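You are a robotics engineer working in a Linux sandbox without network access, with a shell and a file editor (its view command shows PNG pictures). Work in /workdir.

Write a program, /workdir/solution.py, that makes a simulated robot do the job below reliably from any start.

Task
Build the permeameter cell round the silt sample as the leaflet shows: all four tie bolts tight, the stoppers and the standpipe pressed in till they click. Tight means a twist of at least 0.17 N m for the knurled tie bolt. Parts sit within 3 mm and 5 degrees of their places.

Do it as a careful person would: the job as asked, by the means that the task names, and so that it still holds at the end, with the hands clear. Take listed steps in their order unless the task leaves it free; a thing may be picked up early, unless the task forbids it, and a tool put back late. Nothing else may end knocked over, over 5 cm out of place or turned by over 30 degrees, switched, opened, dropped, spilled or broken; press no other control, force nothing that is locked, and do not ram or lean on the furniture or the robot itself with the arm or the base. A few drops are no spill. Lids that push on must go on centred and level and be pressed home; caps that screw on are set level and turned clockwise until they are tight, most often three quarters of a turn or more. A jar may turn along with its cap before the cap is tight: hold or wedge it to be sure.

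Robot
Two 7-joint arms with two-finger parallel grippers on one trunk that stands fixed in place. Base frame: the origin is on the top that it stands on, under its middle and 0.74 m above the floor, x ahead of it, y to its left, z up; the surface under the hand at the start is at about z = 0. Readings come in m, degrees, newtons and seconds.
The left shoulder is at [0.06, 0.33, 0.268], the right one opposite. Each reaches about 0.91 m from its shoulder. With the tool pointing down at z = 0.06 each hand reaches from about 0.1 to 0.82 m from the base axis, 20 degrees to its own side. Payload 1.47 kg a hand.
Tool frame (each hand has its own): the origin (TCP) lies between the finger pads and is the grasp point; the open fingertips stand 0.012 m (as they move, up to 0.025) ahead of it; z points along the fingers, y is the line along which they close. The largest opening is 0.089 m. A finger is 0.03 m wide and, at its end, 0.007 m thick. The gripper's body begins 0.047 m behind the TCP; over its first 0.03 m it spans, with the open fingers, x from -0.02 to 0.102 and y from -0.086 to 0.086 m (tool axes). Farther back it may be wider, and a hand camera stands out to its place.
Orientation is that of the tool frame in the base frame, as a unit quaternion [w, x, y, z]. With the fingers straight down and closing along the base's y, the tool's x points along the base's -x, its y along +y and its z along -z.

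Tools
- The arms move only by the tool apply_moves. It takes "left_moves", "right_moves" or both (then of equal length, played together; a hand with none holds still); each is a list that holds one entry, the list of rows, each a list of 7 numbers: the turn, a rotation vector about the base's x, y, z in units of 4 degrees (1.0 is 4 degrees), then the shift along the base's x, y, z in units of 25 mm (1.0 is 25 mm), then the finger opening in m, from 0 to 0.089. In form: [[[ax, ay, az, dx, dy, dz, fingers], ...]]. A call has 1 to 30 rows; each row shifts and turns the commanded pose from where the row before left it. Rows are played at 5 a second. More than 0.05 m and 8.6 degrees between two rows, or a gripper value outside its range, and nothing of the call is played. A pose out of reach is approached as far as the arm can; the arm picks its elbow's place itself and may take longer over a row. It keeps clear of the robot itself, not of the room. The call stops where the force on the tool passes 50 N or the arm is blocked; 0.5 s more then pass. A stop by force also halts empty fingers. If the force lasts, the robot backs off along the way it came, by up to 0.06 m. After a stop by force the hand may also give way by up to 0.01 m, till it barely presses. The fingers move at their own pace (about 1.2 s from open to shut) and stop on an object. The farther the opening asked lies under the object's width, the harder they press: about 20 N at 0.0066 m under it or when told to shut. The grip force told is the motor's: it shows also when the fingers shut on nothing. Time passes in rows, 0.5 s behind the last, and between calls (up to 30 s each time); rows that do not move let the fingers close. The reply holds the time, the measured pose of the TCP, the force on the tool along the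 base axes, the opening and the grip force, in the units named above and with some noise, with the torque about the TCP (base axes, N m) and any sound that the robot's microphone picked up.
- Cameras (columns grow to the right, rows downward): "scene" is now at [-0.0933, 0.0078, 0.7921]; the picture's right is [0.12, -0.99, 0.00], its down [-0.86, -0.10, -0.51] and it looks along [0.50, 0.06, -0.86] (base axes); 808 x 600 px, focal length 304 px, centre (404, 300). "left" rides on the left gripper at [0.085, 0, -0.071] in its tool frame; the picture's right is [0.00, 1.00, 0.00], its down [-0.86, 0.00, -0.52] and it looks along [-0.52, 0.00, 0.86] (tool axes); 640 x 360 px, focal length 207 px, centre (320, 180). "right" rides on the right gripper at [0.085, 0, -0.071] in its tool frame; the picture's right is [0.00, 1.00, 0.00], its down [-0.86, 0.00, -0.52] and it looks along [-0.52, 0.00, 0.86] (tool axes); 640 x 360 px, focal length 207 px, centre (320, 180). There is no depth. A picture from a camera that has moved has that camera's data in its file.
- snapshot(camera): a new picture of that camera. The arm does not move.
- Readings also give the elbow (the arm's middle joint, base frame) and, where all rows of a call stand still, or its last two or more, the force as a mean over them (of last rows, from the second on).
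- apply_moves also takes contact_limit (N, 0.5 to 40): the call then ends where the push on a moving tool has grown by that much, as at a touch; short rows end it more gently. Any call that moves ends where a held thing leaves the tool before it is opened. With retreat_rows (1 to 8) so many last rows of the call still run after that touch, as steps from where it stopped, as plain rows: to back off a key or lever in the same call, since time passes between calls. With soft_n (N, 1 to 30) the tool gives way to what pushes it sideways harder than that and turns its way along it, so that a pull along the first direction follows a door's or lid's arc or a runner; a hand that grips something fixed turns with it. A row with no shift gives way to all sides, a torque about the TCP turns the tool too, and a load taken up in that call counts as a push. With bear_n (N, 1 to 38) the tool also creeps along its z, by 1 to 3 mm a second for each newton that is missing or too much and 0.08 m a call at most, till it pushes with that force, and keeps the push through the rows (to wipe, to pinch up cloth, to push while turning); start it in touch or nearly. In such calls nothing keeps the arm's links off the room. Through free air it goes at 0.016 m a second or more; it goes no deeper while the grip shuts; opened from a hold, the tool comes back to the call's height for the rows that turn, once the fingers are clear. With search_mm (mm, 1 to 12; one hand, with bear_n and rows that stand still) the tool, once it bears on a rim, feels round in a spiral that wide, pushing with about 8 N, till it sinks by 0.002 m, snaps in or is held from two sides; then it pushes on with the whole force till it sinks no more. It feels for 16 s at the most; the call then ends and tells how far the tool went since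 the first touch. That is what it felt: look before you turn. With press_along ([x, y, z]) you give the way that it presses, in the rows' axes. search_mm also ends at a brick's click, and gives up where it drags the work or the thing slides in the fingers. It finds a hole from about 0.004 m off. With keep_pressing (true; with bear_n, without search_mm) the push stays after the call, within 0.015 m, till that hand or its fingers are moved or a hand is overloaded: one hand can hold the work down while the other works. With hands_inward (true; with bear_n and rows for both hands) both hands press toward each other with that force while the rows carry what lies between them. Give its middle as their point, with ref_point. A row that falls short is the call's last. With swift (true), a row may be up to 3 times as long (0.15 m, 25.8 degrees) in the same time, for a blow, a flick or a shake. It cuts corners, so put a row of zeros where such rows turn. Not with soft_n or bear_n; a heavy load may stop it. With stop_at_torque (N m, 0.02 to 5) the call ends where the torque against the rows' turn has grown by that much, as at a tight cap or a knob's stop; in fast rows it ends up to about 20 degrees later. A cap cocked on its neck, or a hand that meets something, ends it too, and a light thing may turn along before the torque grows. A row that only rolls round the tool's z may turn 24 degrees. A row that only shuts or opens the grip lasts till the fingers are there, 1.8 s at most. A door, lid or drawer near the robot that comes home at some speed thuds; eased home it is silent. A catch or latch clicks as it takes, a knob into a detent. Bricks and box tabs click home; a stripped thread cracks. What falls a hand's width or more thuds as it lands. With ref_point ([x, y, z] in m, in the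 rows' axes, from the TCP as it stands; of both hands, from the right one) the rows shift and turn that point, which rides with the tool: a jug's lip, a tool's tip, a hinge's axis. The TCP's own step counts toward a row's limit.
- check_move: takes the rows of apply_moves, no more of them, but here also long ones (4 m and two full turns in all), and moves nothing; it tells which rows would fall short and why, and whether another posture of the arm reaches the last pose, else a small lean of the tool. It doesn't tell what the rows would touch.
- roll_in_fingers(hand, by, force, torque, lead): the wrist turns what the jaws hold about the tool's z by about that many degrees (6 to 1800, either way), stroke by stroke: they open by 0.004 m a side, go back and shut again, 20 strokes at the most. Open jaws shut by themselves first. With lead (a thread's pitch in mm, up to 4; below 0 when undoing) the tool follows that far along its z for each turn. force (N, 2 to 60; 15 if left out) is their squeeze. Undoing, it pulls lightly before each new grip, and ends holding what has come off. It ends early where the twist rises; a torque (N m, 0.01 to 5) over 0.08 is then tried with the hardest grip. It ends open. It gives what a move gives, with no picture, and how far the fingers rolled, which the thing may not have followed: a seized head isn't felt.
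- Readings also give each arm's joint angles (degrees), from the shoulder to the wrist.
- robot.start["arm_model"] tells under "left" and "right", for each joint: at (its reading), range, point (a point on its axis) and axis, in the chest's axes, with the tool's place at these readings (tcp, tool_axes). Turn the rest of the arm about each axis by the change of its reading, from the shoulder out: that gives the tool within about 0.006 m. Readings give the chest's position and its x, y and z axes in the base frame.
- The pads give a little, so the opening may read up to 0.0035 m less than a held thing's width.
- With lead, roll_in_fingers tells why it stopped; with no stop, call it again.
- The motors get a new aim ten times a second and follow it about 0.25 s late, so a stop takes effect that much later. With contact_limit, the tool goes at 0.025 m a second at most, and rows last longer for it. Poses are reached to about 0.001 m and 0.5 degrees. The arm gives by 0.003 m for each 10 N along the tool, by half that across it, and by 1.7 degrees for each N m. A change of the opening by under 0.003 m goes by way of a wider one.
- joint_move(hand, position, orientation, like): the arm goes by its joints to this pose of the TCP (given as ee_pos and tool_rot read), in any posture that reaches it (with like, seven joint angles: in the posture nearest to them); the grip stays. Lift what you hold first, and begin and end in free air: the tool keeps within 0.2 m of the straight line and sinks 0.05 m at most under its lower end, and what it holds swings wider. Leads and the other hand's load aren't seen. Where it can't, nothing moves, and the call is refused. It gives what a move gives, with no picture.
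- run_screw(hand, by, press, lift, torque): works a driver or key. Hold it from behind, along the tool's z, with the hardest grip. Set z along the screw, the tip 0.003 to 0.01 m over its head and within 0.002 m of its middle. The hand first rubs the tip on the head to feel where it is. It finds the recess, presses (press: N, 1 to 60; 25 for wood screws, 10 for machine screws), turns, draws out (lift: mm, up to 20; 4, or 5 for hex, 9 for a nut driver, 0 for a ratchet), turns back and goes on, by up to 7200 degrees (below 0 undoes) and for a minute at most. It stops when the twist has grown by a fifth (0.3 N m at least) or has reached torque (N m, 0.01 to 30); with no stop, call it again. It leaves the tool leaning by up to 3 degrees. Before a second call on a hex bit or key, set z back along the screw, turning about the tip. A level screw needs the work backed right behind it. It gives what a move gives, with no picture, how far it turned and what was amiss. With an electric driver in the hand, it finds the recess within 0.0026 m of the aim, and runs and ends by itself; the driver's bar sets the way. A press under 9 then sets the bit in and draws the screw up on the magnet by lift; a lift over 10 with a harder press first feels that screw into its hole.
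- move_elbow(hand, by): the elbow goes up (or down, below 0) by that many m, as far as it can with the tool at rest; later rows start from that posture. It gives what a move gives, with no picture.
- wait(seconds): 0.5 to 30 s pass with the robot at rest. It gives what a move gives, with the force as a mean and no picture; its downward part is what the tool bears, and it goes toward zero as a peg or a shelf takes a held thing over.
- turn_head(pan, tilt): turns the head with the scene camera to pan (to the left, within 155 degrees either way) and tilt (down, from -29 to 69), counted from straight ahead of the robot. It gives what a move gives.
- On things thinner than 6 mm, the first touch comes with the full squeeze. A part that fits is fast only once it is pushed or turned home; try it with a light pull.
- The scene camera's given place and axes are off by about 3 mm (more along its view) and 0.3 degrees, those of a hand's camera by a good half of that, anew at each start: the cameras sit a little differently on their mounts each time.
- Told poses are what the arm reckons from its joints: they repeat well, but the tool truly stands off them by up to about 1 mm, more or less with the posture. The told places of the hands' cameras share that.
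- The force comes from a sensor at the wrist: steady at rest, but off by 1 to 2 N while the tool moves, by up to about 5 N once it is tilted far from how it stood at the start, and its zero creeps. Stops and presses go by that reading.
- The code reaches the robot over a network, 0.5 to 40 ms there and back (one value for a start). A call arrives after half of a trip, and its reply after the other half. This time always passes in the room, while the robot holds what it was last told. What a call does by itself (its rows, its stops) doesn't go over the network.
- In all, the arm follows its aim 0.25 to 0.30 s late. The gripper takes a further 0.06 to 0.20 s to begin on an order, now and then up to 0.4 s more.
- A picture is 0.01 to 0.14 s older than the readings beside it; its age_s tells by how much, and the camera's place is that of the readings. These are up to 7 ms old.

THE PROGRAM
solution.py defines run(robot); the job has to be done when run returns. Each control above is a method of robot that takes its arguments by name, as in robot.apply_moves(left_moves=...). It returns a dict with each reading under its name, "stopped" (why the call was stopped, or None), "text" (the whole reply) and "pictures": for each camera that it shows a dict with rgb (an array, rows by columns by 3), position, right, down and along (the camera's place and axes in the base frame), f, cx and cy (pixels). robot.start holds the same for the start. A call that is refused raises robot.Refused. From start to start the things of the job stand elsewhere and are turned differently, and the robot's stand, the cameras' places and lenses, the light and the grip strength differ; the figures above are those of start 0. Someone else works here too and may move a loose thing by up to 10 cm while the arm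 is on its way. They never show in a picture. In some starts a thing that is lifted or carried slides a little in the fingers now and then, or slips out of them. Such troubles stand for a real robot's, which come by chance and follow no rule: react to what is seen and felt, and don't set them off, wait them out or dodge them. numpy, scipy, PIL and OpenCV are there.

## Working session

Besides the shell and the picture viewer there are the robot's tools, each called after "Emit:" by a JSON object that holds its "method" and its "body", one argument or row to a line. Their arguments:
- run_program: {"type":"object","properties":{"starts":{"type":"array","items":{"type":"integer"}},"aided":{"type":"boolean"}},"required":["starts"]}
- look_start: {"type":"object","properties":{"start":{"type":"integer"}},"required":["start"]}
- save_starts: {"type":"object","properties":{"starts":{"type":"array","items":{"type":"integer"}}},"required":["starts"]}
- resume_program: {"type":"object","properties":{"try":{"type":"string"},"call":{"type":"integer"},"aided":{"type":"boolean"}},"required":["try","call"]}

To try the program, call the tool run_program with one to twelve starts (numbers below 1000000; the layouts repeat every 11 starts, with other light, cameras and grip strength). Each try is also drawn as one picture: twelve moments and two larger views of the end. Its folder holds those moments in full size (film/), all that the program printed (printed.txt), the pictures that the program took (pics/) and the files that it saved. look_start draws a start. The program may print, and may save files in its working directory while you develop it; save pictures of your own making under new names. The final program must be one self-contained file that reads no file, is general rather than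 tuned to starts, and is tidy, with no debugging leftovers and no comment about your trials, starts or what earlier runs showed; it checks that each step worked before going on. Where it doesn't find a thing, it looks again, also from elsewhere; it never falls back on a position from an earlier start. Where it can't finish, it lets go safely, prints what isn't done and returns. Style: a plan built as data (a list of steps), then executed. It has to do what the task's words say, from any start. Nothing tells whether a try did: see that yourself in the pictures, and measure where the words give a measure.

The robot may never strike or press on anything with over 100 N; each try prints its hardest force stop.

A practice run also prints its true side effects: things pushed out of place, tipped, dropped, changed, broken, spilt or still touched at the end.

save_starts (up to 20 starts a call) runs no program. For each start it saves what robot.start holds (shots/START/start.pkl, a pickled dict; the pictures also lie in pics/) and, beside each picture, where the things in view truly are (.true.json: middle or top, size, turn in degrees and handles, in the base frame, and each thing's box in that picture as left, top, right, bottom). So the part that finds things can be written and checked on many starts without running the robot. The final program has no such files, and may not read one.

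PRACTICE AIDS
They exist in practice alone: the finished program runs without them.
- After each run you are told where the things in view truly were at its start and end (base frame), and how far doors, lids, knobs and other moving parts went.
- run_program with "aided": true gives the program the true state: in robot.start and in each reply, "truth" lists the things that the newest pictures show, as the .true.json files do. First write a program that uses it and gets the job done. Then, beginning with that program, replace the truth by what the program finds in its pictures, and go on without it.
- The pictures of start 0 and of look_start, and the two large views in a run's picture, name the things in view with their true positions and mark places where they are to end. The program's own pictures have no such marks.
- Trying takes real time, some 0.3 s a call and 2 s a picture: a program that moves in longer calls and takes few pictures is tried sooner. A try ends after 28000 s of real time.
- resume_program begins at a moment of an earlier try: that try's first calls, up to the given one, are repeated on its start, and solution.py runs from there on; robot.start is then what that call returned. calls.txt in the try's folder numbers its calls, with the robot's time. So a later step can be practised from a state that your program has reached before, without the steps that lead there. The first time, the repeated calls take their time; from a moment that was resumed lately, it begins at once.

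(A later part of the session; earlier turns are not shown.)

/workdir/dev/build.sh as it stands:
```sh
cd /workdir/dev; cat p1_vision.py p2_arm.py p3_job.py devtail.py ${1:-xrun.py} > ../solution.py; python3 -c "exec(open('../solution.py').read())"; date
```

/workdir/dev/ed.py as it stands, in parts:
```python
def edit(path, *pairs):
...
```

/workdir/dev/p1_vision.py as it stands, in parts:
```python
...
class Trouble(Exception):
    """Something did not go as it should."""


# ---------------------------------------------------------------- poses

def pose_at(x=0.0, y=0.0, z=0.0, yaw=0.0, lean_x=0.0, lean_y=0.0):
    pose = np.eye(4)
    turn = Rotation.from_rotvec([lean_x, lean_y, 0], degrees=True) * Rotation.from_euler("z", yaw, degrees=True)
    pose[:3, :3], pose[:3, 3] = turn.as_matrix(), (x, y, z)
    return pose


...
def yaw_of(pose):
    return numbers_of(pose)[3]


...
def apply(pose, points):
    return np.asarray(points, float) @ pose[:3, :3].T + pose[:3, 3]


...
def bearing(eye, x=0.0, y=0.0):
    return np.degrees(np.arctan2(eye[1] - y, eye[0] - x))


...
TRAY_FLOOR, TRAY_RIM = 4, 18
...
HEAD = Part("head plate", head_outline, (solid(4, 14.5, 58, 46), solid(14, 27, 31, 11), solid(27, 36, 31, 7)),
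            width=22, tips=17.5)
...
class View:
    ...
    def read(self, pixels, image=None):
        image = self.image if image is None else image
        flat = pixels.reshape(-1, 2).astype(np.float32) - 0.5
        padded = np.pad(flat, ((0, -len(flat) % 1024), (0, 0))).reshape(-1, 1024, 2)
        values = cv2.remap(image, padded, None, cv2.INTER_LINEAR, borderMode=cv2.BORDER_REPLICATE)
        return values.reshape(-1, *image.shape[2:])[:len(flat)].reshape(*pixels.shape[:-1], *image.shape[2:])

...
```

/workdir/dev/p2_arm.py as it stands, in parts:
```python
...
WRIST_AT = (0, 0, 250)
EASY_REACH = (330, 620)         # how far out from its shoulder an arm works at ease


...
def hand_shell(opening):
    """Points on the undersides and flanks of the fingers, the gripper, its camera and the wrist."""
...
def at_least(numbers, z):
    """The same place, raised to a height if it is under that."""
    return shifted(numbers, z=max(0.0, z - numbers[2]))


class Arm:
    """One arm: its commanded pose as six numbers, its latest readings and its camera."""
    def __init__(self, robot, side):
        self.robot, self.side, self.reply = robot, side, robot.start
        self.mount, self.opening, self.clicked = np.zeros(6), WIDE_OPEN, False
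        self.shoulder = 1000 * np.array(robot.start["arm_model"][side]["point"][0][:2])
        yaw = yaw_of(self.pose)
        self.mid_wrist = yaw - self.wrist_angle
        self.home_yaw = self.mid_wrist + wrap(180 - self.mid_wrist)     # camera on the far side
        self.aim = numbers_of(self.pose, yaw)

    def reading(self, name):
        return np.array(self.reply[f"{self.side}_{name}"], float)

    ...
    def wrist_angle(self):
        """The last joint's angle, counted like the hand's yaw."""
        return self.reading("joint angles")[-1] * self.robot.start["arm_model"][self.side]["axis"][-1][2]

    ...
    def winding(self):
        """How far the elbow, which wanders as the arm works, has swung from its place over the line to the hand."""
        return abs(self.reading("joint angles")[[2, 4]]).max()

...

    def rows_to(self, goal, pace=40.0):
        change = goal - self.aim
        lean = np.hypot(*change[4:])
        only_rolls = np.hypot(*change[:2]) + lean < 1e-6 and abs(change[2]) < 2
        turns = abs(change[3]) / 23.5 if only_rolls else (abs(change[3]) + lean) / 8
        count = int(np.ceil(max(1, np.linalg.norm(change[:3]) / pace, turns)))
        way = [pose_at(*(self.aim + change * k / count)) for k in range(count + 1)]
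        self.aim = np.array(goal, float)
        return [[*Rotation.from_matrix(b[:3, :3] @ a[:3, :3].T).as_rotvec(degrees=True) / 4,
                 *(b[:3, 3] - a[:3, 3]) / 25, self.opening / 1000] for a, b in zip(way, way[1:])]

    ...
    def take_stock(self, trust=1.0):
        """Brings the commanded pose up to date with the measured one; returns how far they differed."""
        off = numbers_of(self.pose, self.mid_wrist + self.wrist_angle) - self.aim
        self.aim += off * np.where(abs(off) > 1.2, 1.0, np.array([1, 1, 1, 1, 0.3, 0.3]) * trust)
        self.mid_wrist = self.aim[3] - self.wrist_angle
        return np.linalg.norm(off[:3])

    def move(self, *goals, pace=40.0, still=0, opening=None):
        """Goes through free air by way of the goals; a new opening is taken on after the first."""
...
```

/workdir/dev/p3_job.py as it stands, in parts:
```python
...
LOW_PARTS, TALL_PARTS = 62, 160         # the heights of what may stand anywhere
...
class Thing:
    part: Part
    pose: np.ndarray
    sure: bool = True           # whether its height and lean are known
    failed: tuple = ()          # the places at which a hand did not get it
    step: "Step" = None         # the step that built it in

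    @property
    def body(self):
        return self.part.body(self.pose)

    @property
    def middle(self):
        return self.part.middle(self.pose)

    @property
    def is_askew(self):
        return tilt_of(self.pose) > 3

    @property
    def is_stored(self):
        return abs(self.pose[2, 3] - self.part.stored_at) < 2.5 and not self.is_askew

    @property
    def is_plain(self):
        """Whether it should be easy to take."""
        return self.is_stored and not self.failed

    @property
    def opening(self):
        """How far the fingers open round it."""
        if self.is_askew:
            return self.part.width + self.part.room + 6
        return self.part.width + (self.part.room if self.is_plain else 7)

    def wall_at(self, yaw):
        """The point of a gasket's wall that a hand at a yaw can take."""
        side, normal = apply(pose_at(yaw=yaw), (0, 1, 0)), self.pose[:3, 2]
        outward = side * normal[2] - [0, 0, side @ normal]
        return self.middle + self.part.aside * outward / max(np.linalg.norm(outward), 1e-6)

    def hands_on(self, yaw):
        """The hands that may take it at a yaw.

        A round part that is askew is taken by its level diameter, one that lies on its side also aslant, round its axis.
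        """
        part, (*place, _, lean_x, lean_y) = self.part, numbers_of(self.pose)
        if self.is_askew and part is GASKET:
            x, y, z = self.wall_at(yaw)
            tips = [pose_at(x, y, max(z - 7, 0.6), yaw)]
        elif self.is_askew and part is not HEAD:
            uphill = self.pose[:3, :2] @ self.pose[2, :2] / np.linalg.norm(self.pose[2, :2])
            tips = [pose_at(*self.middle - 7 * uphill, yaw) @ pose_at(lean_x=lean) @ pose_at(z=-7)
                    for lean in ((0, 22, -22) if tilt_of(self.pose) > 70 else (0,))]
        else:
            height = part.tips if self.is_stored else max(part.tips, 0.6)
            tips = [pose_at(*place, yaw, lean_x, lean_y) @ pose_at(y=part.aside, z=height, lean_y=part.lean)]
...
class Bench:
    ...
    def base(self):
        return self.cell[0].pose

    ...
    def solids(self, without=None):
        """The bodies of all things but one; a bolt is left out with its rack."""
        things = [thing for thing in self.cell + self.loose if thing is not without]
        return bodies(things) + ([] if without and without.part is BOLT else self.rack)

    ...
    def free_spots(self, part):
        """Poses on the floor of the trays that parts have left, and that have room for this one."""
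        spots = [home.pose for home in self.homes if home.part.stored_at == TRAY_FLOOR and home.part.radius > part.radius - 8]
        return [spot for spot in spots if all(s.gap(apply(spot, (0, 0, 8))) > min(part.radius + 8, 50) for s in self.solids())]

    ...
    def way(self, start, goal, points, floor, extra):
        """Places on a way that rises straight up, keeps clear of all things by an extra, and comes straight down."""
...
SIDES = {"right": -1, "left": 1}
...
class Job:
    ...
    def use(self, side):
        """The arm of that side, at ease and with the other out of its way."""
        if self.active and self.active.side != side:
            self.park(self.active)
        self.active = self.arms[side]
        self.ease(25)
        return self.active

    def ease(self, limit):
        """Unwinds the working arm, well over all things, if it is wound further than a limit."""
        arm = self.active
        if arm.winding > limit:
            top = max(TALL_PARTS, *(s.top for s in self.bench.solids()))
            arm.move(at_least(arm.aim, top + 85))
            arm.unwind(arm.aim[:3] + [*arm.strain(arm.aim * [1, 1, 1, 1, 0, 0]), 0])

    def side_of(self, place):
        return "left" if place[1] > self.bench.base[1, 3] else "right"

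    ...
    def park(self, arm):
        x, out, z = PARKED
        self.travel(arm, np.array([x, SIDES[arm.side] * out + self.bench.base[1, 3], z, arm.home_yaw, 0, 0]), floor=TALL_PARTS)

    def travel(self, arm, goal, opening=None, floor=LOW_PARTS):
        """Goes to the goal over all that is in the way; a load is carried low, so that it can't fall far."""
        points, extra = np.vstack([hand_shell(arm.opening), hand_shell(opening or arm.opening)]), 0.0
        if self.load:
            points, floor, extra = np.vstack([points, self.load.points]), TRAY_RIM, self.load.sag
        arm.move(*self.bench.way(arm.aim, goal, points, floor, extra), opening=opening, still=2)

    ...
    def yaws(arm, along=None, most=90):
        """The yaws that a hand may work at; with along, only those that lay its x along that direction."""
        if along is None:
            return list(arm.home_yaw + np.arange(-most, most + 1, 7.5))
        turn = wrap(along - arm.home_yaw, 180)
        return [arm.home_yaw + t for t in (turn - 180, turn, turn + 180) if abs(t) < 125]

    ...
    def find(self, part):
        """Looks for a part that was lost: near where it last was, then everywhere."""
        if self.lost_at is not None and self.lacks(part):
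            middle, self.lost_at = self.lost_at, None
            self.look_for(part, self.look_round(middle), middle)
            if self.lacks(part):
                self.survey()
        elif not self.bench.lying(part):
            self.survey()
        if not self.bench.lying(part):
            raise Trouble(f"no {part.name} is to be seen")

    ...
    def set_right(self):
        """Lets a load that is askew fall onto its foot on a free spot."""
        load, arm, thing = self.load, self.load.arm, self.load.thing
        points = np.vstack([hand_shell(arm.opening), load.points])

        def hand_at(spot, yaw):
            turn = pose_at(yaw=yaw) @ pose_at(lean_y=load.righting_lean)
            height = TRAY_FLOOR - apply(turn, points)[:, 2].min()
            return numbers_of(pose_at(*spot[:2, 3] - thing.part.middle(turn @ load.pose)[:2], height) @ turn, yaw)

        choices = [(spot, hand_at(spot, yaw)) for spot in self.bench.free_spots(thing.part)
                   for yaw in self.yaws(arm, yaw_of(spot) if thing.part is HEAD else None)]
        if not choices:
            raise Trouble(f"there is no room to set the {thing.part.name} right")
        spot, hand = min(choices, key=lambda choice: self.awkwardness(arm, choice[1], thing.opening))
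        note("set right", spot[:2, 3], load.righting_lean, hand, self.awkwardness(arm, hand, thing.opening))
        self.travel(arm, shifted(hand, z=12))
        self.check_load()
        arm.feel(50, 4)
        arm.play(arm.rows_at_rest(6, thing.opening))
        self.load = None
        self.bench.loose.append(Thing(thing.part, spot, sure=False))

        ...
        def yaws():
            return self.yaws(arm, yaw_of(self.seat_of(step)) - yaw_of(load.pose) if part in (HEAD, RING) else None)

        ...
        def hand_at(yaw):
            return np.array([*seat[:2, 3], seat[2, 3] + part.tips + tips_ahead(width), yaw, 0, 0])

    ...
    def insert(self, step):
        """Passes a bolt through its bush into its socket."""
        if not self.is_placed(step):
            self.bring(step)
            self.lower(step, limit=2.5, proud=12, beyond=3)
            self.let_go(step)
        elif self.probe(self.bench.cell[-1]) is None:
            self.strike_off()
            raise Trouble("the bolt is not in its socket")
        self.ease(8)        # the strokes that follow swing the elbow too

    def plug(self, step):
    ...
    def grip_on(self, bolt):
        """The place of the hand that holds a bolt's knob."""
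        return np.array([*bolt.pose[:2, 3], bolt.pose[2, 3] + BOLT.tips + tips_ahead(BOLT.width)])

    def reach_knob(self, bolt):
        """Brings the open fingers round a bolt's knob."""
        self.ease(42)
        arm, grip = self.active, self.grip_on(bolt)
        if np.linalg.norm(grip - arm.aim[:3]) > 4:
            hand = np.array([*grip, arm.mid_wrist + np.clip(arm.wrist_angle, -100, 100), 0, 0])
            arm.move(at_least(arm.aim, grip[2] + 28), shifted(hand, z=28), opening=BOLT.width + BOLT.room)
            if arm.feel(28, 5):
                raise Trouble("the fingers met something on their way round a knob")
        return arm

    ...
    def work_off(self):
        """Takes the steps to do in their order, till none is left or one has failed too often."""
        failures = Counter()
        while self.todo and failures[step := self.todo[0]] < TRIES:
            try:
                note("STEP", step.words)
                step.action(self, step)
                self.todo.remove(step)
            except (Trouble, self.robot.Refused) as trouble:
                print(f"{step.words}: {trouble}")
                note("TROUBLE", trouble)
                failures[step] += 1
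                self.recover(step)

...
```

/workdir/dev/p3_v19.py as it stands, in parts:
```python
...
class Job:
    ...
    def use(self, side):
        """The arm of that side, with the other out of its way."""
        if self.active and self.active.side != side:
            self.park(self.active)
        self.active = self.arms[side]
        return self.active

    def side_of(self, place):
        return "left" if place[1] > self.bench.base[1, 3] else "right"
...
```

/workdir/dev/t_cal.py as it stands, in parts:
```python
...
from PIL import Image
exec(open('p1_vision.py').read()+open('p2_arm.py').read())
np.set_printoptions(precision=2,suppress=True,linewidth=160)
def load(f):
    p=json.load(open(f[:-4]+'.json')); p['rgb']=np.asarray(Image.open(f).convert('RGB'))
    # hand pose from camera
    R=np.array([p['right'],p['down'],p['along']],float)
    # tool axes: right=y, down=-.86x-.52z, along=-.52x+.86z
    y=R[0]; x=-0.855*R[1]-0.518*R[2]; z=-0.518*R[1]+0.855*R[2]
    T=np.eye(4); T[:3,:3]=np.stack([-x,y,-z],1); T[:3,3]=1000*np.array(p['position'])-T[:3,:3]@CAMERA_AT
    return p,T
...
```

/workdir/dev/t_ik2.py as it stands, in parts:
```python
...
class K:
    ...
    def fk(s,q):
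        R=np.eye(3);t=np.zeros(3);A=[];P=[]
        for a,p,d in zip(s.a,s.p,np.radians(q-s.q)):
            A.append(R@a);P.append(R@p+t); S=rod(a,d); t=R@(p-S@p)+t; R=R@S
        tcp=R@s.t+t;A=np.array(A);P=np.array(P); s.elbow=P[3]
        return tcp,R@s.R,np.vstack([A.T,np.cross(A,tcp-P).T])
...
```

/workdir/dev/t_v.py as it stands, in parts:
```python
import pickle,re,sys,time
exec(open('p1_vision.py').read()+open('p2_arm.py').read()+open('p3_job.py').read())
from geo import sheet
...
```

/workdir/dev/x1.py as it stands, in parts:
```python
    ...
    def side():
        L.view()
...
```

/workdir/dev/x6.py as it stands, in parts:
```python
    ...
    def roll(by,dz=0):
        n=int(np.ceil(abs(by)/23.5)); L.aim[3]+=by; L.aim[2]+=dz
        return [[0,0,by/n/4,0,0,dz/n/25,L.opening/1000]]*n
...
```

View /tmp/a.png

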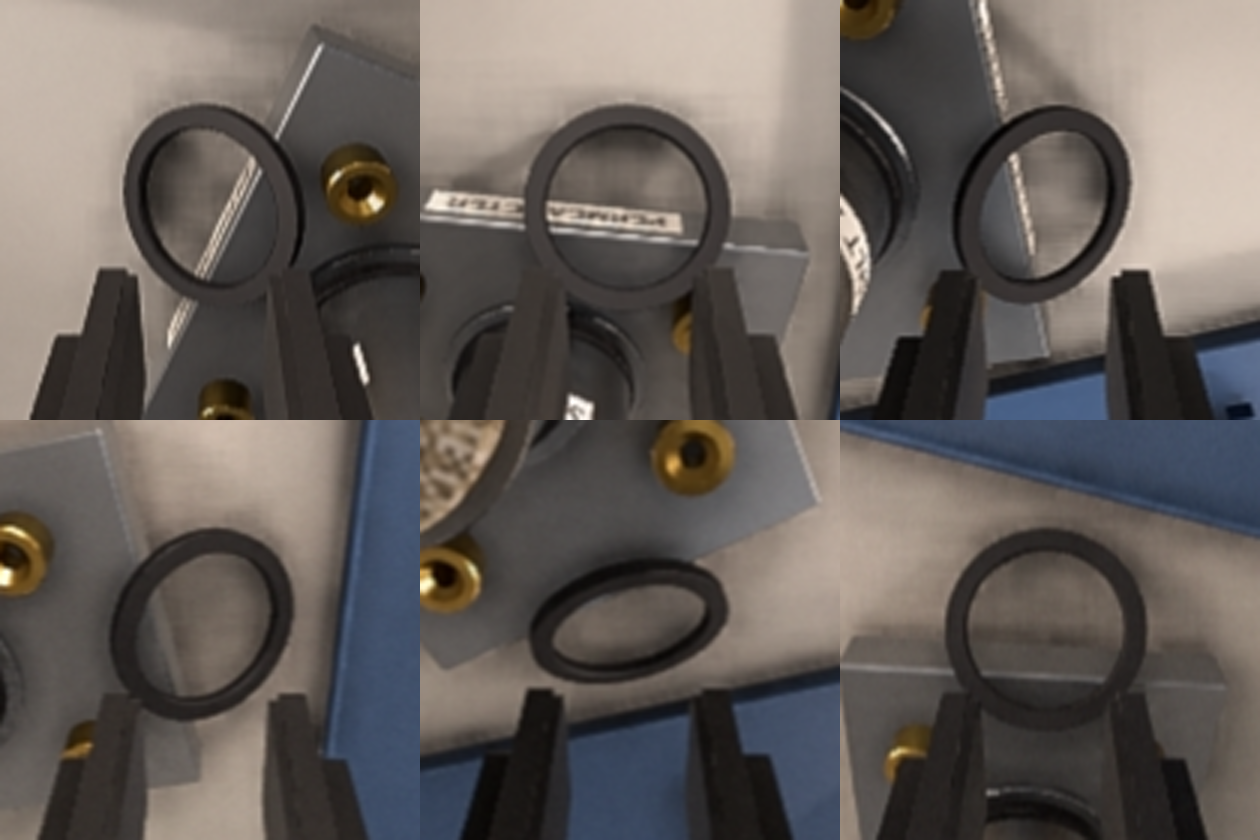

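```bash
cd /workdir/dev; cp p2_arm.py p2_v28.py; cp p3_job.py p3_v28.py; cat ed.py; cat > e7.py <<'E'
from ed import edit
edit('p2_arm.py',
"EASY_REACH = (330, 620)         # how far out from its shoulder an arm works at ease\n",
"EASY_REACH = (330, 620)         # how far out from its shoulder an arm works at ease\n"
"SHOULDER_IN = 45                # turned outward, a shoulder would swing its bulge ahead into the leaflet\n",
"""        self.shoulder = 1000 * np.array(robot.start["arm_model"][side]["point"][0][:2])
        yaw = yaw_of(self.pose)
""",
"""        self.model, self.first_pose = robot.start["arm_model"][side], self.pose
        self.pivots = 1000 * np.add(self.model["point"], robot.start["chest position"])
        yaw = yaw_of(self.pose)
""",
"""self.robot.start["arm_model"][self.side]["axis"][-1][2]""", """self.model["axis"][-1][2]""",
('    @property\n    def winding(self):', '    def rows_to(self, goal'),
'''    @property
    def is_wound(self):
        """Whether the elbow, which wanders as the arm works, has swung too far to a side."""
        shoulder, forearm = self.reading("joint angles")[[0, 4]]
        return not SHOULDER_IN - 25 < shoulder < SHOULDER_IN + 55 or abs(forearm) > 50

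    def strain(self, hand):
        """The level step that would bring the wrist of a hand within easy reach."""
        out = (apply(pose_at(*hand), WRIST_AT) - self.pivots[0])[:2]
        return out * (np.clip(np.linalg.norm(out), *EASY_REACH) / np.linalg.norm(out) - 1)

    def pose_with(self, angles):
        """The hand's pose at some joint angles."""
        turns = Rotation.from_rotvec((angles - self.model["at"])[:, None] * self.model["axis"], degrees=True).as_matrix()
        pose = self.first_pose.copy()
        for turn, pivot in zip(turns[::-1], self.pivots[::-1]):
            pose[:3] = turn @ pose[:3]
            pose[:3, 3] += pivot - turn @ pivot
        return pose

    def posture_for(self, hand):
        """The joint angles that put the hand at a place, with the elbow up and the shoulder turned inward."""
        goal, sign, limits = pose_at(*hand), self.model["axis"][0][2], np.transpose(self.model["range"])
        inward = sign * bearing(hand, *self.pivots[0, :2])
        shoulder = max(inward, SHOULDER_IN)
        wish = np.clip([shoulder, 0, inward - shoulder, 115, 0, 65, inward - sign * (hand[3] - self.home_yaw)], *limits)

        def misses_by(angles):
            return np.r_[((self.pose_with(angles) - goal)[:3] * [300, 300, 300, 1]).ravel(), 0.1 * (angles - wish)]

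        return least_squares(misses_by, wish, bounds=limits).x

    def leap(self, hand):
        """Goes by the joints to a place, so that the elbow starts afresh."""
        tool = Rotation.from_matrix(pose_at(*hand)[:3, :3] * [-1, 1, -1])
        with suppress(self.robot.Refused):
            self.reply = self.robot.joint_move(hand=self.side, position=(hand[:3] / 1000).tolist(),
                                               orientation=np.roll(tool.as_quat(), 1).tolist(),
                                               like=self.posture_for(hand).tolist())
        self.take_stock()

    def rows_to(self, goal''')
E
sed -n 1,20p ed.py; python3 - <<'E'
import pickle
D=pickle.load(open('../runs/028_start70/log.pkl','rb')); print([k for k in D['start']], D['start']['chest position'])
E
```

```text
def edit(path, *pairs):
    s=open(path).read()
    for a,b in zip(pairs[::2],pairs[1::2]):
        if isinstance(a,tuple):
            assert s.count(a[0])==1,(s.count(a[0]),a[0]); i=s.index(a[0]); j=s.index(a[1],i); s=s[:i]+b+s[j:]
        else:
            assert s.count(a)==1,(s.count(a),a); s=s.replace(a,b)
    open(path,'w').write(s)
def edit(path, *pairs):
    s=open(path).read()
    for a,b in zip(pairs[::2],pairs[1::2]):
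        if isinstance(a,tuple):
            assert s.count(a[0])==1,(s.count(a[0]),a[0]); i=s.index(a[0]); j=s.index(a[1],i); s=s[:i]+b+s[j:]
        else:
            assert s.count(a)==1,(s.count(a),a); s=s.replace(a,b)
    open(path,'w').write(s)
['stopped', 'text', 'time_s', 'left_ee_pos', 'left_tool_rot', 'left_force', 'left_wrist_torque', 'left_gripper_width', 'left_gripper_force', 'left_joint angles', 'left_elbow', 'right_ee_pos', 'right_tool_rot', 'right_force', 'right_wrist_torque', 'right_gripper_width', 'right_gripper_force', 'right_joint angles', 'right_elbow', 'chest position', 'chest axes', 'head pan, tilt', 'pictures', 'arm_model'] [-0.0, 0.0001, 0.268]
```

```bash
cd /workdir/dev; cat >> e7.py <<'E'
edit('p1_vision.py',
'''    """Something did not go as it should."""
''','''    """Something did not go as it should."""
    weight = 1      # as how many tries it counts


class Missing(Trouble):
    """A search of the whole bench was in vain."""
    weight = 3
''')
edit('p3_job.py',
('        """The arm of that side, at ease and', '    def side_of(self'),
'''        """The arm of that side, with the other out of its way."""
        if self.active and self.active.side != side:
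            self.park(self.active)
        self.active = self.arms[side]
        return self.active

''',
('    def travel(self, arm, goal', '        arm.move(*self.bench.way('),
'''    def leap(self, arm, goal):
        """Takes an empty hand by its joints, well over all things, to above a place."""
        height = max(TALL_PARTS, *(s.top for s in self.bench.solids())) + 85
        if arm.aim[2] < height - 5:
            arm.move(at_least(arm.aim, height))
        arm.leap(at_least(goal, height))

    def travel(self, arm, goal, opening=None, floor=LOW_PARTS):
        """Goes to the goal over all that is in the way; a load is carried low, so that it can't fall far."""
        points, extra = np.vstack([hand_shell(arm.opening), hand_shell(opening or arm.opening)]), 0.0
        if self.load:
            points, floor, extra = np.vstack([points, self.load.points]), TRAY_RIM, self.load.sag
        elif arm.is_wound or np.hypot(*(goal - arm.aim)[:2]) > 140:
            self.leap(arm, goal)
''',
'''        self.travel(arm, np.array([x, SIDES[arm.side] * out + self.bench.base[1, 3], z, arm.home_yaw, 0, 0]), floor=TALL_PARTS)
''','''        self.leap(arm, np.array([x, SIDES[arm.side] * out + self.bench.base[1, 3], z, arm.home_yaw, 0, 0]))
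''',
'raise Trouble(f"no {part.name} is to be seen")','raise Missing(f"no {part.name} is to be seen")',
'''        choices = [(spot, hand_at(spot, yaw)) for spot in self.bench.free_spots(thing.part)
                   for yaw in self.yaws(arm, yaw_of(spot) if thing.part is HEAD else None)]
''','''        def yaws_at(spot):
            if load.righting_lean > 20 and thing.part is not HEAD:      # the wrist has room only on the outer side
                return arm.home_yaw - SIDES[arm.side] * np.array([75, 90])
            return self.yaws(arm, yaw_of(spot) if thing.part is HEAD else None)

        choices = [(spot, hand_at(spot, yaw)) for spot in self.bench.free_spots(thing.part) for yaw in yaws_at(spot)]
''',
"        self.ease(8)        # the strokes that follow swing the elbow too\n","",
'''        self.ease(42)
        arm, grip = self.active, self.grip_on(bolt)
''','''        arm, grip = self.active, self.grip_on(bolt)
        if arm.is_wound:
            self.leap(arm, np.array([*grip, arm.home_yaw, 0, 0]))
''',
"                failures[step] += 1\n","                failures[step] += getattr(trouble, \"weight\", 1)\n")
E
python3 e7.py && grep -n "shoulder\b\|ease(\|winding\|unwind" p2_arm.py p3_job.py; cat > t_tmp.py <<'E'
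exec(open('t_v.py').read())
import types
from t_ik2 import K
D=pickle.load(open('../runs/028_start70/log.pkl','rb')); R=types.SimpleNamespace(start=D['start']); np.set_printoptions(precision=0)
for side in SIDES:
    a=Arm(R,side); k=K(a.model); print(side,a.home_yaw)
    for n,name,kw,r in D['log'][20:300:70]:
        if name!='snapshot': a.reply=r; print('  fk err',np.linalg.norm((a.pose_with(a.reading('joint angles'))-a.pose)[:3,3]))
    for x,out,z,t in ((480,330,330,0),(480,500,330,0),(480,150,391,0),(360,450,245,-90),(360,450,245,90),(640,400,245,0),(640,100,264,0),(474,-170,264,90),(474,-170,264,-120),(474,-170,245,120),(330,200,245,0),(405,65,264,0)):
        h=np.array([x,SIDES[side]*out,z,a.home_yaw+t,0,0]); t0=time.time(); q=a.posture_for(h); k.fk(q)
        print('  ',(x,out,z,t),q,'err',np.linalg.norm((a.pose_with(q)-pose_at(*h))[:3,3]).round(1),'elbow',1000*k.elbow,round(time.time()-t0,2))
E
python3 t_tmp.py
```

```text
p2_arm.py:8:EASY_REACH = (330, 620)         # how far out from its shoulder an arm works at ease
p2_arm.py:9:SHOULDER_IN = 45                # turned outward, a shoulder would swing its bulge ahead into the leaflet
p2_arm.py:79:        shoulder, forearm = self.reading("joint angles")[[0, 4]]
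p2_arm.py:80:        return not SHOULDER_IN - 25 < shoulder < SHOULDER_IN + 55 or abs(forearm) > 50
p2_arm.py:97:        """The joint angles that put the hand at a place, with the elbow up and the shoulder turned inward."""
p2_arm.py:100:        shoulder = max(inward, SHOULDER_IN)
p2_arm.py:101:        wish = np.clip([shoulder, 0, inward - shoulder, 115, 0, 65, inward - sign * (hand[3] - self.home_yaw)], *limits)Traceback (most recent call last):
  File "/workdir/dev/t_tmp.py", line 1, in <module>
    exec(open('t_v.py').read())
    ~~~~^^^^^^^^^^^^^^^^^^^^^^^
  File "<string>", line 2, in <module>
  File "<string>", line 839
    def rows_to(self, goal    def rows_to(self, goal, pace=40.0):
                              ^^^
SyntaxError: invalid syntax
```

```bash
cd /workdir/dev; sed -i 's/    def rows_to(self, goal    def rows_to(self, goal, /    def rows_to(self, goal, /' p2_arm.py; python3 t_tmp.py
```

```text
right -180.0
  fk err 1.2743959681223351
  fk err 0.3103355541200774
  fk err 0.7381899836718833
   (480, 330, 330, 0) [ 43. -15. -37. 112.  -9.  80.   8.] err 0.1 elbow [  56. -378.  562.] 0.01
   (480, 500, 330, 0) [ 42. -11. -59. 106.  -9.  80. -14.] err 0.1 elbow [  70. -382.  561.] 0.01
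   (480, 150, 391, 0) [ 45.  -3. -21.  93.  -1.  89.  24.] err 0.1 elbow [  96. -320.  563.] 0.01
   (360, 450, 245, -90) [ 23. -38. -37. 141. -23.  73.  90.] err 0.2 elbow [ -64. -417.  524.] 0.01
   (360, 450, 245, 90) [ 23. -38. -37. 141. -23.  73. -90.] err 0.2 elbow [ -63. -417.  525.] 0.01
   (640, 400, 245, 0) [ 25.  27. -42.  85.  18.  75. -18.] err 0.2 elbow [ 227. -290.  511.] 0.01
   (640, 100, 264, 0) [ 34.  32. -18.  68.  10.  81.  16.] err 0.3 elbow [ 234. -234.  489.] 0.01
   (474, -170, 264, 90) [ 50.  39.   0.  56.   0.  85. -40.] err 0.5 elbow [ 203. -157.  464.] 0.01
   (474, -170, 264, -120) [ 50.  39.  -0.  56.  -0.  85. 170.] err 0.6 elbow [ 203. -157.  463.] 0.01
   (474, -170, 245, 120) [ 50.  38.   0.  60.   0.  81. -70.] err 0.5 elbow [ 202. -159.  466.] 0.01
   (330, 200, 245, 0) [ 40. -36. -12. 145.  -7.  70.  33.] err 0.1 elbow [ -33. -421.  536.] 0.01
   (405, 65, 264, 0) [ 45.  -8.  -7. 120.  -1.  68.  38.] err 0.0 elbow [  72. -327.  565.] 0.0
left 180.0
  fk err 0.37645120253034703
  fk err 0.3733037897356566
  fk err 0.4500083276120637
   (480, 330, 330, 0) [ 43. -15. -37. 112.  -9.  80.   8.] err 0.1 elbow [ 56. 377. 562.] 0.01
   (480, 500, 330, 0) [ 42. -11. -59. 106.  -9.  80. -14.] err 0.1 elbow [ 70. 382. 561.] 0.01
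   (480, 150, 391, 0) [ 45.  -3. -21.  93.  -1.  89.  24.] err 0.1 elbow [ 97. 320. 563.] 0.01
   (360, 450, 245, -90) [ 23. -38. -37. 141. -23.  73. -90.] err 0.2 elbow [-64. 417. 524.] 0.01
   (360, 450, 245, 90) [ 23. -38. -37. 141. -23.  73.  90.] err 0.2 elbow [-64. 417. 525.] 0.01
   (640, 400, 245, 0) [ 25.  27. -42.  85.  18.  75. -18.] err 0.2 elbow [228. 290. 511.] 0.01
   (640, 100, 264, 0) [ 34.  32. -18.  68.  10.  81.  17.] err 0.3 elbow [235. 234. 489.] 0.01
   (474, -170, 264, 90) [ 50.  39.  -0.  56.   0.  85. 140.] err 0.6 elbow [203. 157. 463.] 0.01
   (474, -170, 264, -120) [ 50.  39.  -0.  56.  -0.  85. -70.] err 0.6 elbow [203. 157. 463.] 0.01
   (474, -170, 245, 120) [ 50.  38.  -0.  60.   0.  81. 170.] err 0.5 elbow [202. 159. 466.] 0.01
   (330, 200, 245, 0) [ 40. -36. -12. 145.  -7.  70.  33.] err 0.1 elbow [-32. 421. 536.] 0.01
   (405, 65, 264, 0) [ 45.  -8.  -7. 119.  -1.  68.  38.] err 0.0 elbow [ 73. 326. 565.] 0.0
```

```bash
cd /workdir/dev; python3 - <<'E'
from ed import edit
edit('p2_arm.py',
"""            return np.r_[((self.pose_with(angles) - goal)[:3] * [300, 300, 300, 1]).ravel(), 0.1 * (angles - wish)]
""","""            off = (self.pose_with(angles) - goal)[:3] * [300, 300, 300, 1]
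            return np.r_[off.ravel(), (angles - wish) / [5, 10, 10, 10, 10, 10, 10]]
""")
E
python3 t_tmp.py | head -16; sed -n 72,120p p2_arm.py; sh build.sh
```

```text
right -180.0
  fk err 1.2743959681223351
  fk err 0.3103355541200774
  fk err 0.7381899836718833
   (480, 330, 330, 0) [ 44. -15. -38. 112. -10.  80.   8.] err 0.1 elbow [  56. -379.  562.] 0.01
   (480, 500, 330, 0) [ 44. -11. -60. 106. -10.  80. -14.] err 0.1 elbow [  69. -384.  561.] 0.01
   (480, 150, 391, 0) [ 45.  -3. -21.  93.  -1.  89.  24.] err 0.1 elbow [  96. -320.  563.] 0.01
   (360, 450, 245, -90) [ 32. -43. -43. 140. -29.  76.  95.] err 0.3 elbow [ -66. -452.  508.] 0.01
   (360, 450, 245, 90) [ 32. -43. -43. 140. -29.  76. -85.] err 0.3 elbow [ -66. -452.  509.] 0.01
   (640, 400, 245, 0) [ 31.  30. -51.  85.  24.  76. -21.] err 0.3 elbow [ 232. -274.  505.] 0.01
   (640, 100, 264, 0) [ 38.  33. -25.  68.  13.  81.  15.] err 0.4 elbow [ 232. -225.  488.] 0.01
   (474, -170, 264, 90) [ 50.  39.  -0.  56.   0.  85. -40.] err 0.5 elbow [ 203. -157.  464.] 0.01
   (474, -170, 264, -120) [ 50.  39.   0.  56.  -0.  85. 170.] err 0.6 elbow [ 203. -157.  463.] 0.01
   (474, -170, 245, 120) [ 50.  38.  -0.  60.   0.  81. -70.] err 0.5 elbow [ 202. -159.  466.] 0.01
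   (330, 200, 245, 0) [ 43. -36. -14. 145.  -9.  70.  34.] err 0.1 elbow [ -28. -428.  535.] 0.01
   (405, 65, 264, 0) [ 45.  -8.  -7. 120.  -1.  68.  38.] err 0.0 elbow [  72. -327.  565.] 0.01
    def wrist_angle(self):
        """The last joint's angle, counted like the hand's yaw."""
        return self.reading("joint angles")[-1] * self.model["axis"][-1][2]

    @property
    def is_wound(self):
        """Whether the elbow, which wanders as the arm works, has swung too far to a side."""
        shoulder, forearm = self.reading("joint angles")[[0, 4]]
        return not SHOULDER_IN - 25 < shoulder < SHOULDER_IN + 55 or abs(forearm) > 50

    def strain(self, hand):
        """The level step that would bring the wrist of a hand within easy reach."""
        out = (apply(pose_at(*hand), WRIST_AT) - self.pivots[0])[:2]
        return out * (np.clip(np.linalg.norm(out), *EASY_REACH) / np.linalg.norm(out) - 1)

    def pose_with(self, angles):
        """The hand's pose at some joint angles."""
        turns = Rotation.from_rotvec((angles - self.model["at"])[:, None] * self.model["axis"], degrees=True).as_matrix()
        pose = self.first_pose.copy()
        for turn, pivot in zip(turns[::-1], self.pivots[::-1]):
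            pose[:3] = turn @ pose[:3]
            pose[:3, 3] += pivot - turn @ pivot
        return pose

    def posture_for(self, hand):
        """The joint angles that put the hand at a place, with the elbow up and the shoulder turned inward."""
        goal, sign, limits = pose_at(*hand), self.model["axis"][0][2], np.transpose(self.model["range"])
        inward = sign * bearing(hand, *self.pivots[0, :2])
        shoulder = max(inward, SHOULDER_IN)
        wish = np.clip([shoulder, 0, inward - shoulder, 115, 0, 65, inward - sign * (hand[3] - self.home_yaw)], *limits)

        def misses_by(angles):
            off = (self.pose_with(angles) - goal)[:3] * [300, 300, 300, 1]
            return np.r_[off.ravel(), (angles - wish) / [5, 10, 10, 10, 10, 10, 10]]

        return least_squares(misses_by, wish, bounds=limits).x

    def leap(self, hand):
        """Goes by the joints to a place, so that the elbow starts afresh."""
        tool = Rotation.from_matrix(pose_at(*hand)[:3, :3] * [-1, 1, -1])
        with suppress(self.robot.Refused):
            self.reply = self.robot.joint_move(hand=self.side, position=(hand[:3] / 1000).tolist(),
                                               orientation=np.roll(tool.as_quat(), 1).tolist(),
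                                               like=self.posture_for(hand).tolist())
        self.take_stock()

    def rows_to(self, goal, pace=40.0):
        change = goal - self.aim
        lean = np.hypot(*change[4:])
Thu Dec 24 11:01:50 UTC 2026
```

```bash
cd /workdir/dev; python3 - <<'E'
from ed import edit
edit('p3_job.py',
'''        self.leap(arm, np.array([x, SIDES[arm.side] * out + self.bench.base[1, 3], z, arm.home_yaw, 0, 0]))
''','''        self.travel(arm, np.array([x, SIDES[arm.side] * out + self.bench.base[1, 3], z, arm.home_yaw, 0, 0]), floor=TALL_PARTS)
''')
edit('p2_arm.py',
('        with suppress(self.robot.Refused):\n            self.reply = self.robot.joint_move','    def rows_to(self, goal'),
'''        with suppress(self.robot.Refused):      # rows will take it there instead
            self.reply = self.robot.joint_move(hand=self.side, position=(hand[:3] / 1000).tolist(),
                                               orientation=np.roll(tool.as_quat(), 1).tolist(),
                                               like=self.posture_for(hand).tolist())
            self.take_stock()
            if self.reply["stopped"]:
                raise Trouble(f"the {self.side} hand did not arrive ({self.reply['stopped']})")

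''')
E
sh build.sh; python3 - <<'E'
import pickle
D=pickle.load(open('../runs/028_start70/log.pkl','rb')); print({str(l[3]['stopped']) for l in D['log'] if l[1]=='joint_move'})
E
```

```text
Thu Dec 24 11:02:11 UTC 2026
{'None'}
```

Emit:
{"method": "run_program", "body": {
  "starts": [3007,3008,3001,3003,3005,3000],
  "aided": true
}}

```text
start 3007: the program ran to its end; ended at 1031 s after 489 calls; force stops 0; side effects: none; picture: runs/029_start3007/film.png
truly, at the start (base frame, m): permeameter base middle [0.405, -0.064, 0.017], turned 85.0 degrees; porous stone middle [0.588, -0.244, 0.011], turned 91.0 degrees; rubber gasket middle [0.51, -0.246, 0.015], turned 91.0 degrees; sample ring middle [0.428, -0.248, 0.032], turned 91.0 degrees; porous stone middle [0.591, -0.348, 0.011], turned 91.0 degrees; rubber gasket middle [0.513, -0.35, 0.015], turned 91.0 degrees; cell spring middle [0.431, -0.352, 0.021], turned 91.0 degrees; cell collar middle [0.352, -0.302, 0.026], turned 91.0 degrees; cell head plate middle [0.585, 0.193, 0.023], turned 90.0 degrees; bolt bush middle [0.495, 0.112, 0.013], turned 90.0 degrees; bolt bush middle [0.495, 0.166, 0.013], turned 90.0 degrees; bolt bush middle [0.494, 0.22, 0.013], turned 90.0 degrees; bolt bush middle [0.494, 0.274, 0.013], turned 90.0 degrees; knurled tie bolt middle [0.361, 0.111, 0.078], turned 90.0 degrees; knurled tie bolt middle [0.361, 0.165, 0.078], turned 90.0 degrees; knurled tie bolt middle [0.36, 0.219, 0.078], turned 90.0 degrees
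truly, at the end (base frame, m): permeameter base middle [0.404, -0.064, 0.017], turned 85.0 degrees; rubber gasket middle [0.403, -0.075, 0.027], turned 75.0 degrees; sample ring middle [0.403, -0.075, 0.058], turned 85.0 degrees; porous stone middle [0.403, -0.074, 0.088], turned 90.0 degrees; rubber gasket middle [0.403, -0.074, 0.088], turned 5.0 degrees; cell collar middle [0.403, -0.074, 0.113], turned 90.0 degrees; cell head plate middle [0.403, -0.074, 0.148], turned 85.0 degrees; bolt bush middle [0.433, -0.123, 0.146], turned 61.0 degrees; bolt bush middle [0.374, -0.026, 0.146], turned 62.0 degrees; bolt bush middle [0.441, -0.032, 0.146], turned 87.0 degrees; bolt bush middle [0.365, -0.118, 0.146], turned 106.0 degrees; knurled tie bolt middle [0.433, -0.124, 0.099], turned 39.0 degrees; knurled tie bolt middle [0.373, -0.026, 0.099], turned 39.0 degrees; knurled tie bolt middle [0.441, -0.032, 0.099], turned 10.0 degrees; knurled tie bolt middle [0.365, -0.118, 0.099], turned -15.0 degrees; bleed stopper middle [0.405, -0.051, 0.171], turned 22.0 degrees
The cell is built.

start 3008: the program ran to its end; ended at 1058 s after 505 calls; force stops 0; side effects: none; picture: runs/029_start3008/film.png
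truly, at the start (base frame, m): permeameter base middle [0.473, 0.179, 0.017], turned 102.0 degrees; porous stone middle [0.577, -0.027, 0.011], turned 91.0 degrees; rubber gasket middle [0.499, -0.028, 0.015], turned 91.0 degrees; sample ring middle [0.417, -0.029, 0.032], turned 91.0 degrees; porous stone middle [0.578, -0.131, 0.011], turned 91.0 degrees; rubber gasket middle [0.5, -0.132, 0.015], turned 91.0 degrees; cell spring middle [0.418, -0.133, 0.021], turned 91.0 degrees; cell collar middle [0.339, -0.082, 0.026], turned 91.0 degrees; cell head plate middle [0.567, 0.419, 0.023], turned 91.0 degrees; bolt bush middle [0.478, 0.336, 0.013], turned 91.0 degrees; bolt bush middle [0.477, 0.39, 0.013], turned 91.0 degrees; bolt bush middle [0.476, 0.444, 0.013], turned 91.0 degrees; bolt bush middle [0.475, 0.498, 0.013], turned 91.0 degrees; knurled tie bolt middle [0.344, 0.334, 0.078], turned 91.0 degrees; knurled tie bolt middle [0.343, 0.388, 0.078], turned 91.0 degrees; knurled tie bolt middle [0.342, 0.442, 0.078], turned 91.0 degrees
truly, at the end (base frame, m): permeameter base middle [0.473, 0.179, 0.017], turned 102.0 degrees; rubber gasket middle [0.476, 0.168, 0.027], turned -62.0 degrees; sample ring middle [0.475, 0.168, 0.058], turned 97.0 degrees; porous stone middle [0.475, 0.168, 0.088], turned 89.0 degrees; rubber gasket middle [0.475, 0.168, 0.088], turned -38.0 degrees; cell collar middle [0.475, 0.167, 0.113], turned 90.0 degrees; cell head plate middle [0.475, 0.168, 0.148], turned -79.0 degrees; bolt bush middle [0.433, 0.206, 0.146], turned 80.0 degrees; bolt bush middle [0.517, 0.13, 0.146], turned 79.0 degrees; bolt bush middle [0.451, 0.116, 0.146], turned 107.0 degrees; bolt bush middle [0.499, 0.22, 0.146], turned 106.0 degrees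; knurled tie bolt middle [0.499, 0.22, 0.099], turned -158.0 degrees; knurled tie bolt middle [0.451, 0.116, 0.099], turned -171.0 degrees; knurled tie bolt middle [0.433, 0.206, 0.099], turned -176.0 degrees; knurled tie bolt middle [0.518, 0.13, 0.099], turned 170.0 degrees; bleed stopper middle [0.48, 0.144, 0.171], turned 38.0 degrees
The cell is built.

start 3001: the program ran to its end; ended at 968 s after 452 calls; force stops 0; side effects: none; picture: runs/029_start3001/film.png
truly, at the start (base frame, m): permeameter base middle [0.415, -0.042, 0.017], turned 72.0 degrees; porous stone middle [0.586, -0.263, 0.011], turned 93.0 degrees; rubber gasket middle [0.508, -0.267, 0.015], turned 93.0 degrees; sample ring middle [0.426, -0.271, 0.032], turned 93.0 degrees; porous stone middle [0.591, -0.367, 0.011], turned 93.0 degrees; rubber gasket middle [0.513, -0.371, 0.015], turned 93.0 degrees; cell spring middle [0.431, -0.375, 0.021], turned 93.0 degrees; cell collar middle [0.35, -0.326, 0.026], turned 93.0 degrees; cell head plate middle [0.57, 0.205, 0.023], turned 90.0 degrees; bolt bush middle [0.481, 0.124, 0.013], turned 90.0 degrees; bolt bush middle [0.48, 0.178, 0.013], turned 90.0 degrees; bolt bush middle [0.48, 0.232, 0.013], turned 90.0 degrees; bolt bush middle [0.48, 0.286, 0.013], turned 90.0 degrees; knurled tie bolt middle [0.347, 0.123, 0.078], turned 90.0 degrees; knurled tie bolt middle [0.346, 0.177, 0.078], turned 90.0 degrees; knurled tie bolt middle [0.346, 0.231, 0.078], turned 90.0 degrees
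truly, at the end (base frame, m): permeameter base middle [0.414, -0.042, 0.017], turned 72.0 degrees; rubber gasket middle [0.411, -0.053, 0.027], turned 59.0 degrees; sample ring middle [0.411, -0.053, 0.058], turned 72.0 degrees; porous stone middle [0.411, -0.053, 0.088], turned 92.0 degrees; rubber gasket middle [0.411, -0.052, 0.088], turned 7.0 degrees; cell collar middle [0.412, -0.053, 0.113], turned 94.0 degrees; cell head plate middle [0.411, -0.053, 0.148], turned 72.0 degrees; bolt bush middle [0.43, -0.107, 0.146], turned 50.0 degrees; bolt bush middle [0.457, -0.019, 0.146], turned 94.0 degrees; bolt bush middle [0.365, -0.086, 0.146], turned 94.0 degrees; knurled tie bolt middle [0.429, -0.107, 0.099], turned 19.0 degrees; knurled tie bolt middle [0.393, 0.002, 0.099], turned 0.0 degrees; knurled tie bolt middle [0.458, -0.019, 0.099], turned 11.0 degrees; knurled tie bolt middle [0.365, -0.086, 0.099], turned 2.0 degrees; bleed stopper middle [0.419, -0.03, 0.171], turned 7.0 degrees; bleed stopper middle [0.404, -0.076, 0.171], turned 172.0 degrees
The cell is built.

start 3003: the program ran to its end; ended at 1009 s after 468 calls; force stops 0; side effects: none; picture: runs/029_start3003/film.png
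truly, at the start (base frame, m): permeameter base middle [0.477, -0.078, 0.017], turned 107.0 degrees; porous stone middle [0.592, -0.291, 0.011], turned 85.0 degrees; rubber gasket middle [0.514, -0.285, 0.015], turned 85.0 degrees; sample ring middle [0.433, -0.278, 0.032], turned 85.0 degrees; porous stone middle [0.584, -0.395, 0.011], turned 85.0 degrees; rubber gasket middle [0.506, -0.389, 0.015], turned 85.0 degrees; cell spring middle [0.424, -0.382, 0.021], turned 85.0 degrees; cell collar middle [0.351, -0.324, 0.026], turned 85.0 degrees; cell head plate middle [0.583, 0.177, 0.023], turned 90.0 degrees; bolt bush middle [0.493, 0.096, 0.013], turned 90.0 degrees; bolt bush middle [0.493, 0.15, 0.013], turned 90.0 degrees; bolt bush middle [0.493, 0.204, 0.013], turned 90.0 degrees; bolt bush middle [0.493, 0.258, 0.013], turned 90.0 degrees; knurled tie bolt middle [0.359, 0.097, 0.078], turned 90.0 degrees; knurled tie bolt middle [0.359, 0.151, 0.078], turned 90.0 degrees; knurled tie bolt middle [0.359, 0.205, 0.078], turned 90.0 degrees
truly, at the end (base frame, m): permeameter base middle [0.477, -0.078, 0.017], turned 107.0 degrees; rubber gasket middle [0.481, -0.089, 0.027], turned -59.0 degrees; sample ring middle [0.479, -0.089, 0.058], turned 107.0 degrees; porous stone middle [0.48, -0.089, 0.088], turned 87.0 degrees; rubber gasket middle [0.48, -0.089, 0.088], turned 9.0 degrees; cell collar middle [0.48, -0.089, 0.113], turned 86.0 degrees; cell head plate middle [0.48, -0.089, 0.148], turned -73.0 degrees; bolt bush middle [0.434, -0.054, 0.146], turned 85.0 degrees; bolt bush middle [0.525, -0.123, 0.146], turned 83.0 degrees; bolt bush middle [0.46, -0.143, 0.146], turned 168.0 degrees; bolt bush middle [0.499, -0.035, 0.146], turned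 129.0 degrees; knurled tie bolt middle [0.434, -0.054, 0.099], turned 94.0 degrees; knurled tie bolt middle [0.526, -0.123, 0.099], turned 56.0 degrees; knurled tie bolt middle [0.46, -0.142, 0.099], turned 13.0 degrees; knurled tie bolt middle [0.499, -0.035, 0.099], turned 19.0 degrees; bleed stopper middle [0.487, -0.112, 0.171], turned 45.0 degrees
The cell is built.

start 3005: the program ran to its end; ended at 1034 s after 483 calls; force stops 0; side effects: none; picture: runs/029_start3005/film.png
truly, at the start (base frame, m): permeameter base middle [0.511, -0.05, 0.017], turned 60.0 degrees; porous stone middle [0.595, -0.308, 0.011], turned 84.0 degrees; rubber gasket middle [0.518, -0.299, 0.015], turned 84.0 degrees; sample ring middle [0.436, -0.29, 0.032], turned 84.0 degrees; porous stone middle [0.584, -0.411, 0.011], turned 84.0 degrees; rubber gasket middle [0.506, -0.403, 0.015], turned 84.0 degrees; cell spring middle [0.425, -0.394, 0.021], turned 84.0 degrees; cell collar middle [0.353, -0.334, 0.026], turned 84.0 degrees; cell head plate middle [0.575, 0.259, 0.023], turned 84.0 degrees; bolt bush middle [0.477, 0.188, 0.013], turned 84.0 degrees; bolt bush middle [0.483, 0.241, 0.013], turned 84.0 degrees; bolt bush middle [0.488, 0.295, 0.013], turned 84.0 degrees; bolt bush middle [0.494, 0.349, 0.013], turned 84.0 degrees; knurled tie bolt middle [0.344, 0.201, 0.078], turned 84.0 degrees; knurled tie bolt middle [0.35, 0.255, 0.078], turned 84.0 degrees; knurled tie bolt middle [0.355, 0.309, 0.078], turned 84.0 degrees
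truly, at the end (base frame, m): permeameter base middle [0.511, -0.05, 0.017], turned 60.0 degrees; rubber gasket middle [0.506, -0.059, 0.027], turned 45.0 degrees; sample ring middle [0.505, -0.059, 0.058], turned 60.0 degrees; porous stone middle [0.506, -0.059, 0.088], turned 85.0 degrees; rubber gasket middle [0.506, -0.059, 0.088], turned 8.0 degrees; cell collar middle [0.506, -0.06, 0.113], turned 84.0 degrees; cell head plate middle [0.506, -0.059, 0.148], turned 60.0 degrees; bolt bush middle [0.512, -0.116, 0.146], turned 173.0 degrees; bolt bush middle [0.453, -0.082, 0.146], turned 52.0 degrees; knurled tie bolt middle [0.512, -0.116, 0.099], turned -119.0 degrees; knurled tie bolt middle [0.499, -0.003, 0.099], turned 34.0 degrees; knurled tie bolt middle [0.453, -0.082, 0.099], turned 0.0 degrees; knurled tie bolt middle [0.558, -0.037, 0.099], turned -169.0 degrees; bleed stopper middle [0.518, -0.039, 0.171], turned -6.0 degrees; bleed stopper middle [0.494, -0.08, 0.171], turned 159.0 degrees; standpipe middle [0.506, -0.06, 0.233], turned 84.0 degrees
tighten the bolts: the fingers met something on their way round a knob
The cell is built.

start 3000: the program ran to its end; ended at 1001 s after 487 calls; force stops 0; side effects: none; picture: runs/029_start3000/film.png
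truly, at the start (base frame, m): permeameter base middle [0.453, -0.074, 0.017], turned 71.0 degrees; porous stone middle [0.588, -0.299, 0.011], turned 91.0 degrees; rubber gasket middle [0.51, -0.301, 0.015], turned 91.0 degrees; sample ring middle [0.428, -0.303, 0.032], turned 91.0 degrees; porous stone middle [0.591, -0.403, 0.011], turned 91.0 degrees; rubber gasket middle [0.513, -0.405, 0.015], turned 91.0 degrees; cell spring middle [0.431, -0.407, 0.021], turned 91.0 degrees; cell collar middle [0.352, -0.357, 0.026], turned 91.0 degrees; cell head plate middle [0.575, 0.265, 0.023], turned 89.0 degrees; bolt bush middle [0.483, 0.186, 0.013], turned 89.0 degrees; bolt bush middle [0.484, 0.24, 0.013], turned 89.0 degrees; bolt bush middle [0.485, 0.294, 0.013], turned 89.0 degrees; bolt bush middle [0.487, 0.348, 0.013], turned 89.0 degrees; knurled tie bolt middle [0.349, 0.189, 0.078], turned 89.0 degrees; knurled tie bolt middle [0.35, 0.243, 0.078], turned 89.0 degrees; knurled tie bolt middle [0.351, 0.297, 0.078], turned 89.0 degrees
truly, at the end (base frame, m): permeameter base middle [0.453, -0.074, 0.017], turned 71.0 degrees; rubber gasket middle [0.45, -0.084, 0.027], turned 60.0 degrees; sample ring middle [0.45, -0.085, 0.058], turned 65.0 degrees; porous stone middle [0.45, -0.084, 0.088], turned 87.0 degrees; rubber gasket middle [0.45, -0.085, 0.088], turned 6.0 degrees; cell collar middle [0.45, -0.084, 0.113], turned 87.0 degrees; cell head plate middle [0.45, -0.084, 0.148], turned 72.0 degrees; bolt bush middle [0.468, -0.139, 0.146], turned 49.0 degrees; bolt bush middle [0.497, -0.052, 0.146], turned 95.0 degrees; bolt bush middle [0.403, -0.117, 0.146], turned 95.0 degrees; knurled tie bolt middle [0.467, -0.139, 0.099], turned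 -11.0 degrees; knurled tie bolt middle [0.432, -0.03, 0.099], turned -46.0 degrees; knurled tie bolt middle [0.497, -0.052, 0.099], turned -4.0 degrees; knurled tie bolt middle [0.403, -0.117, 0.099], turned -177.0 degrees; bleed stopper middle [0.458, -0.061, 0.171], turned 118.0 degrees; bleed stopper middle [0.443, -0.107, 0.171], turned 81.0 degrees
The cell is built.
```

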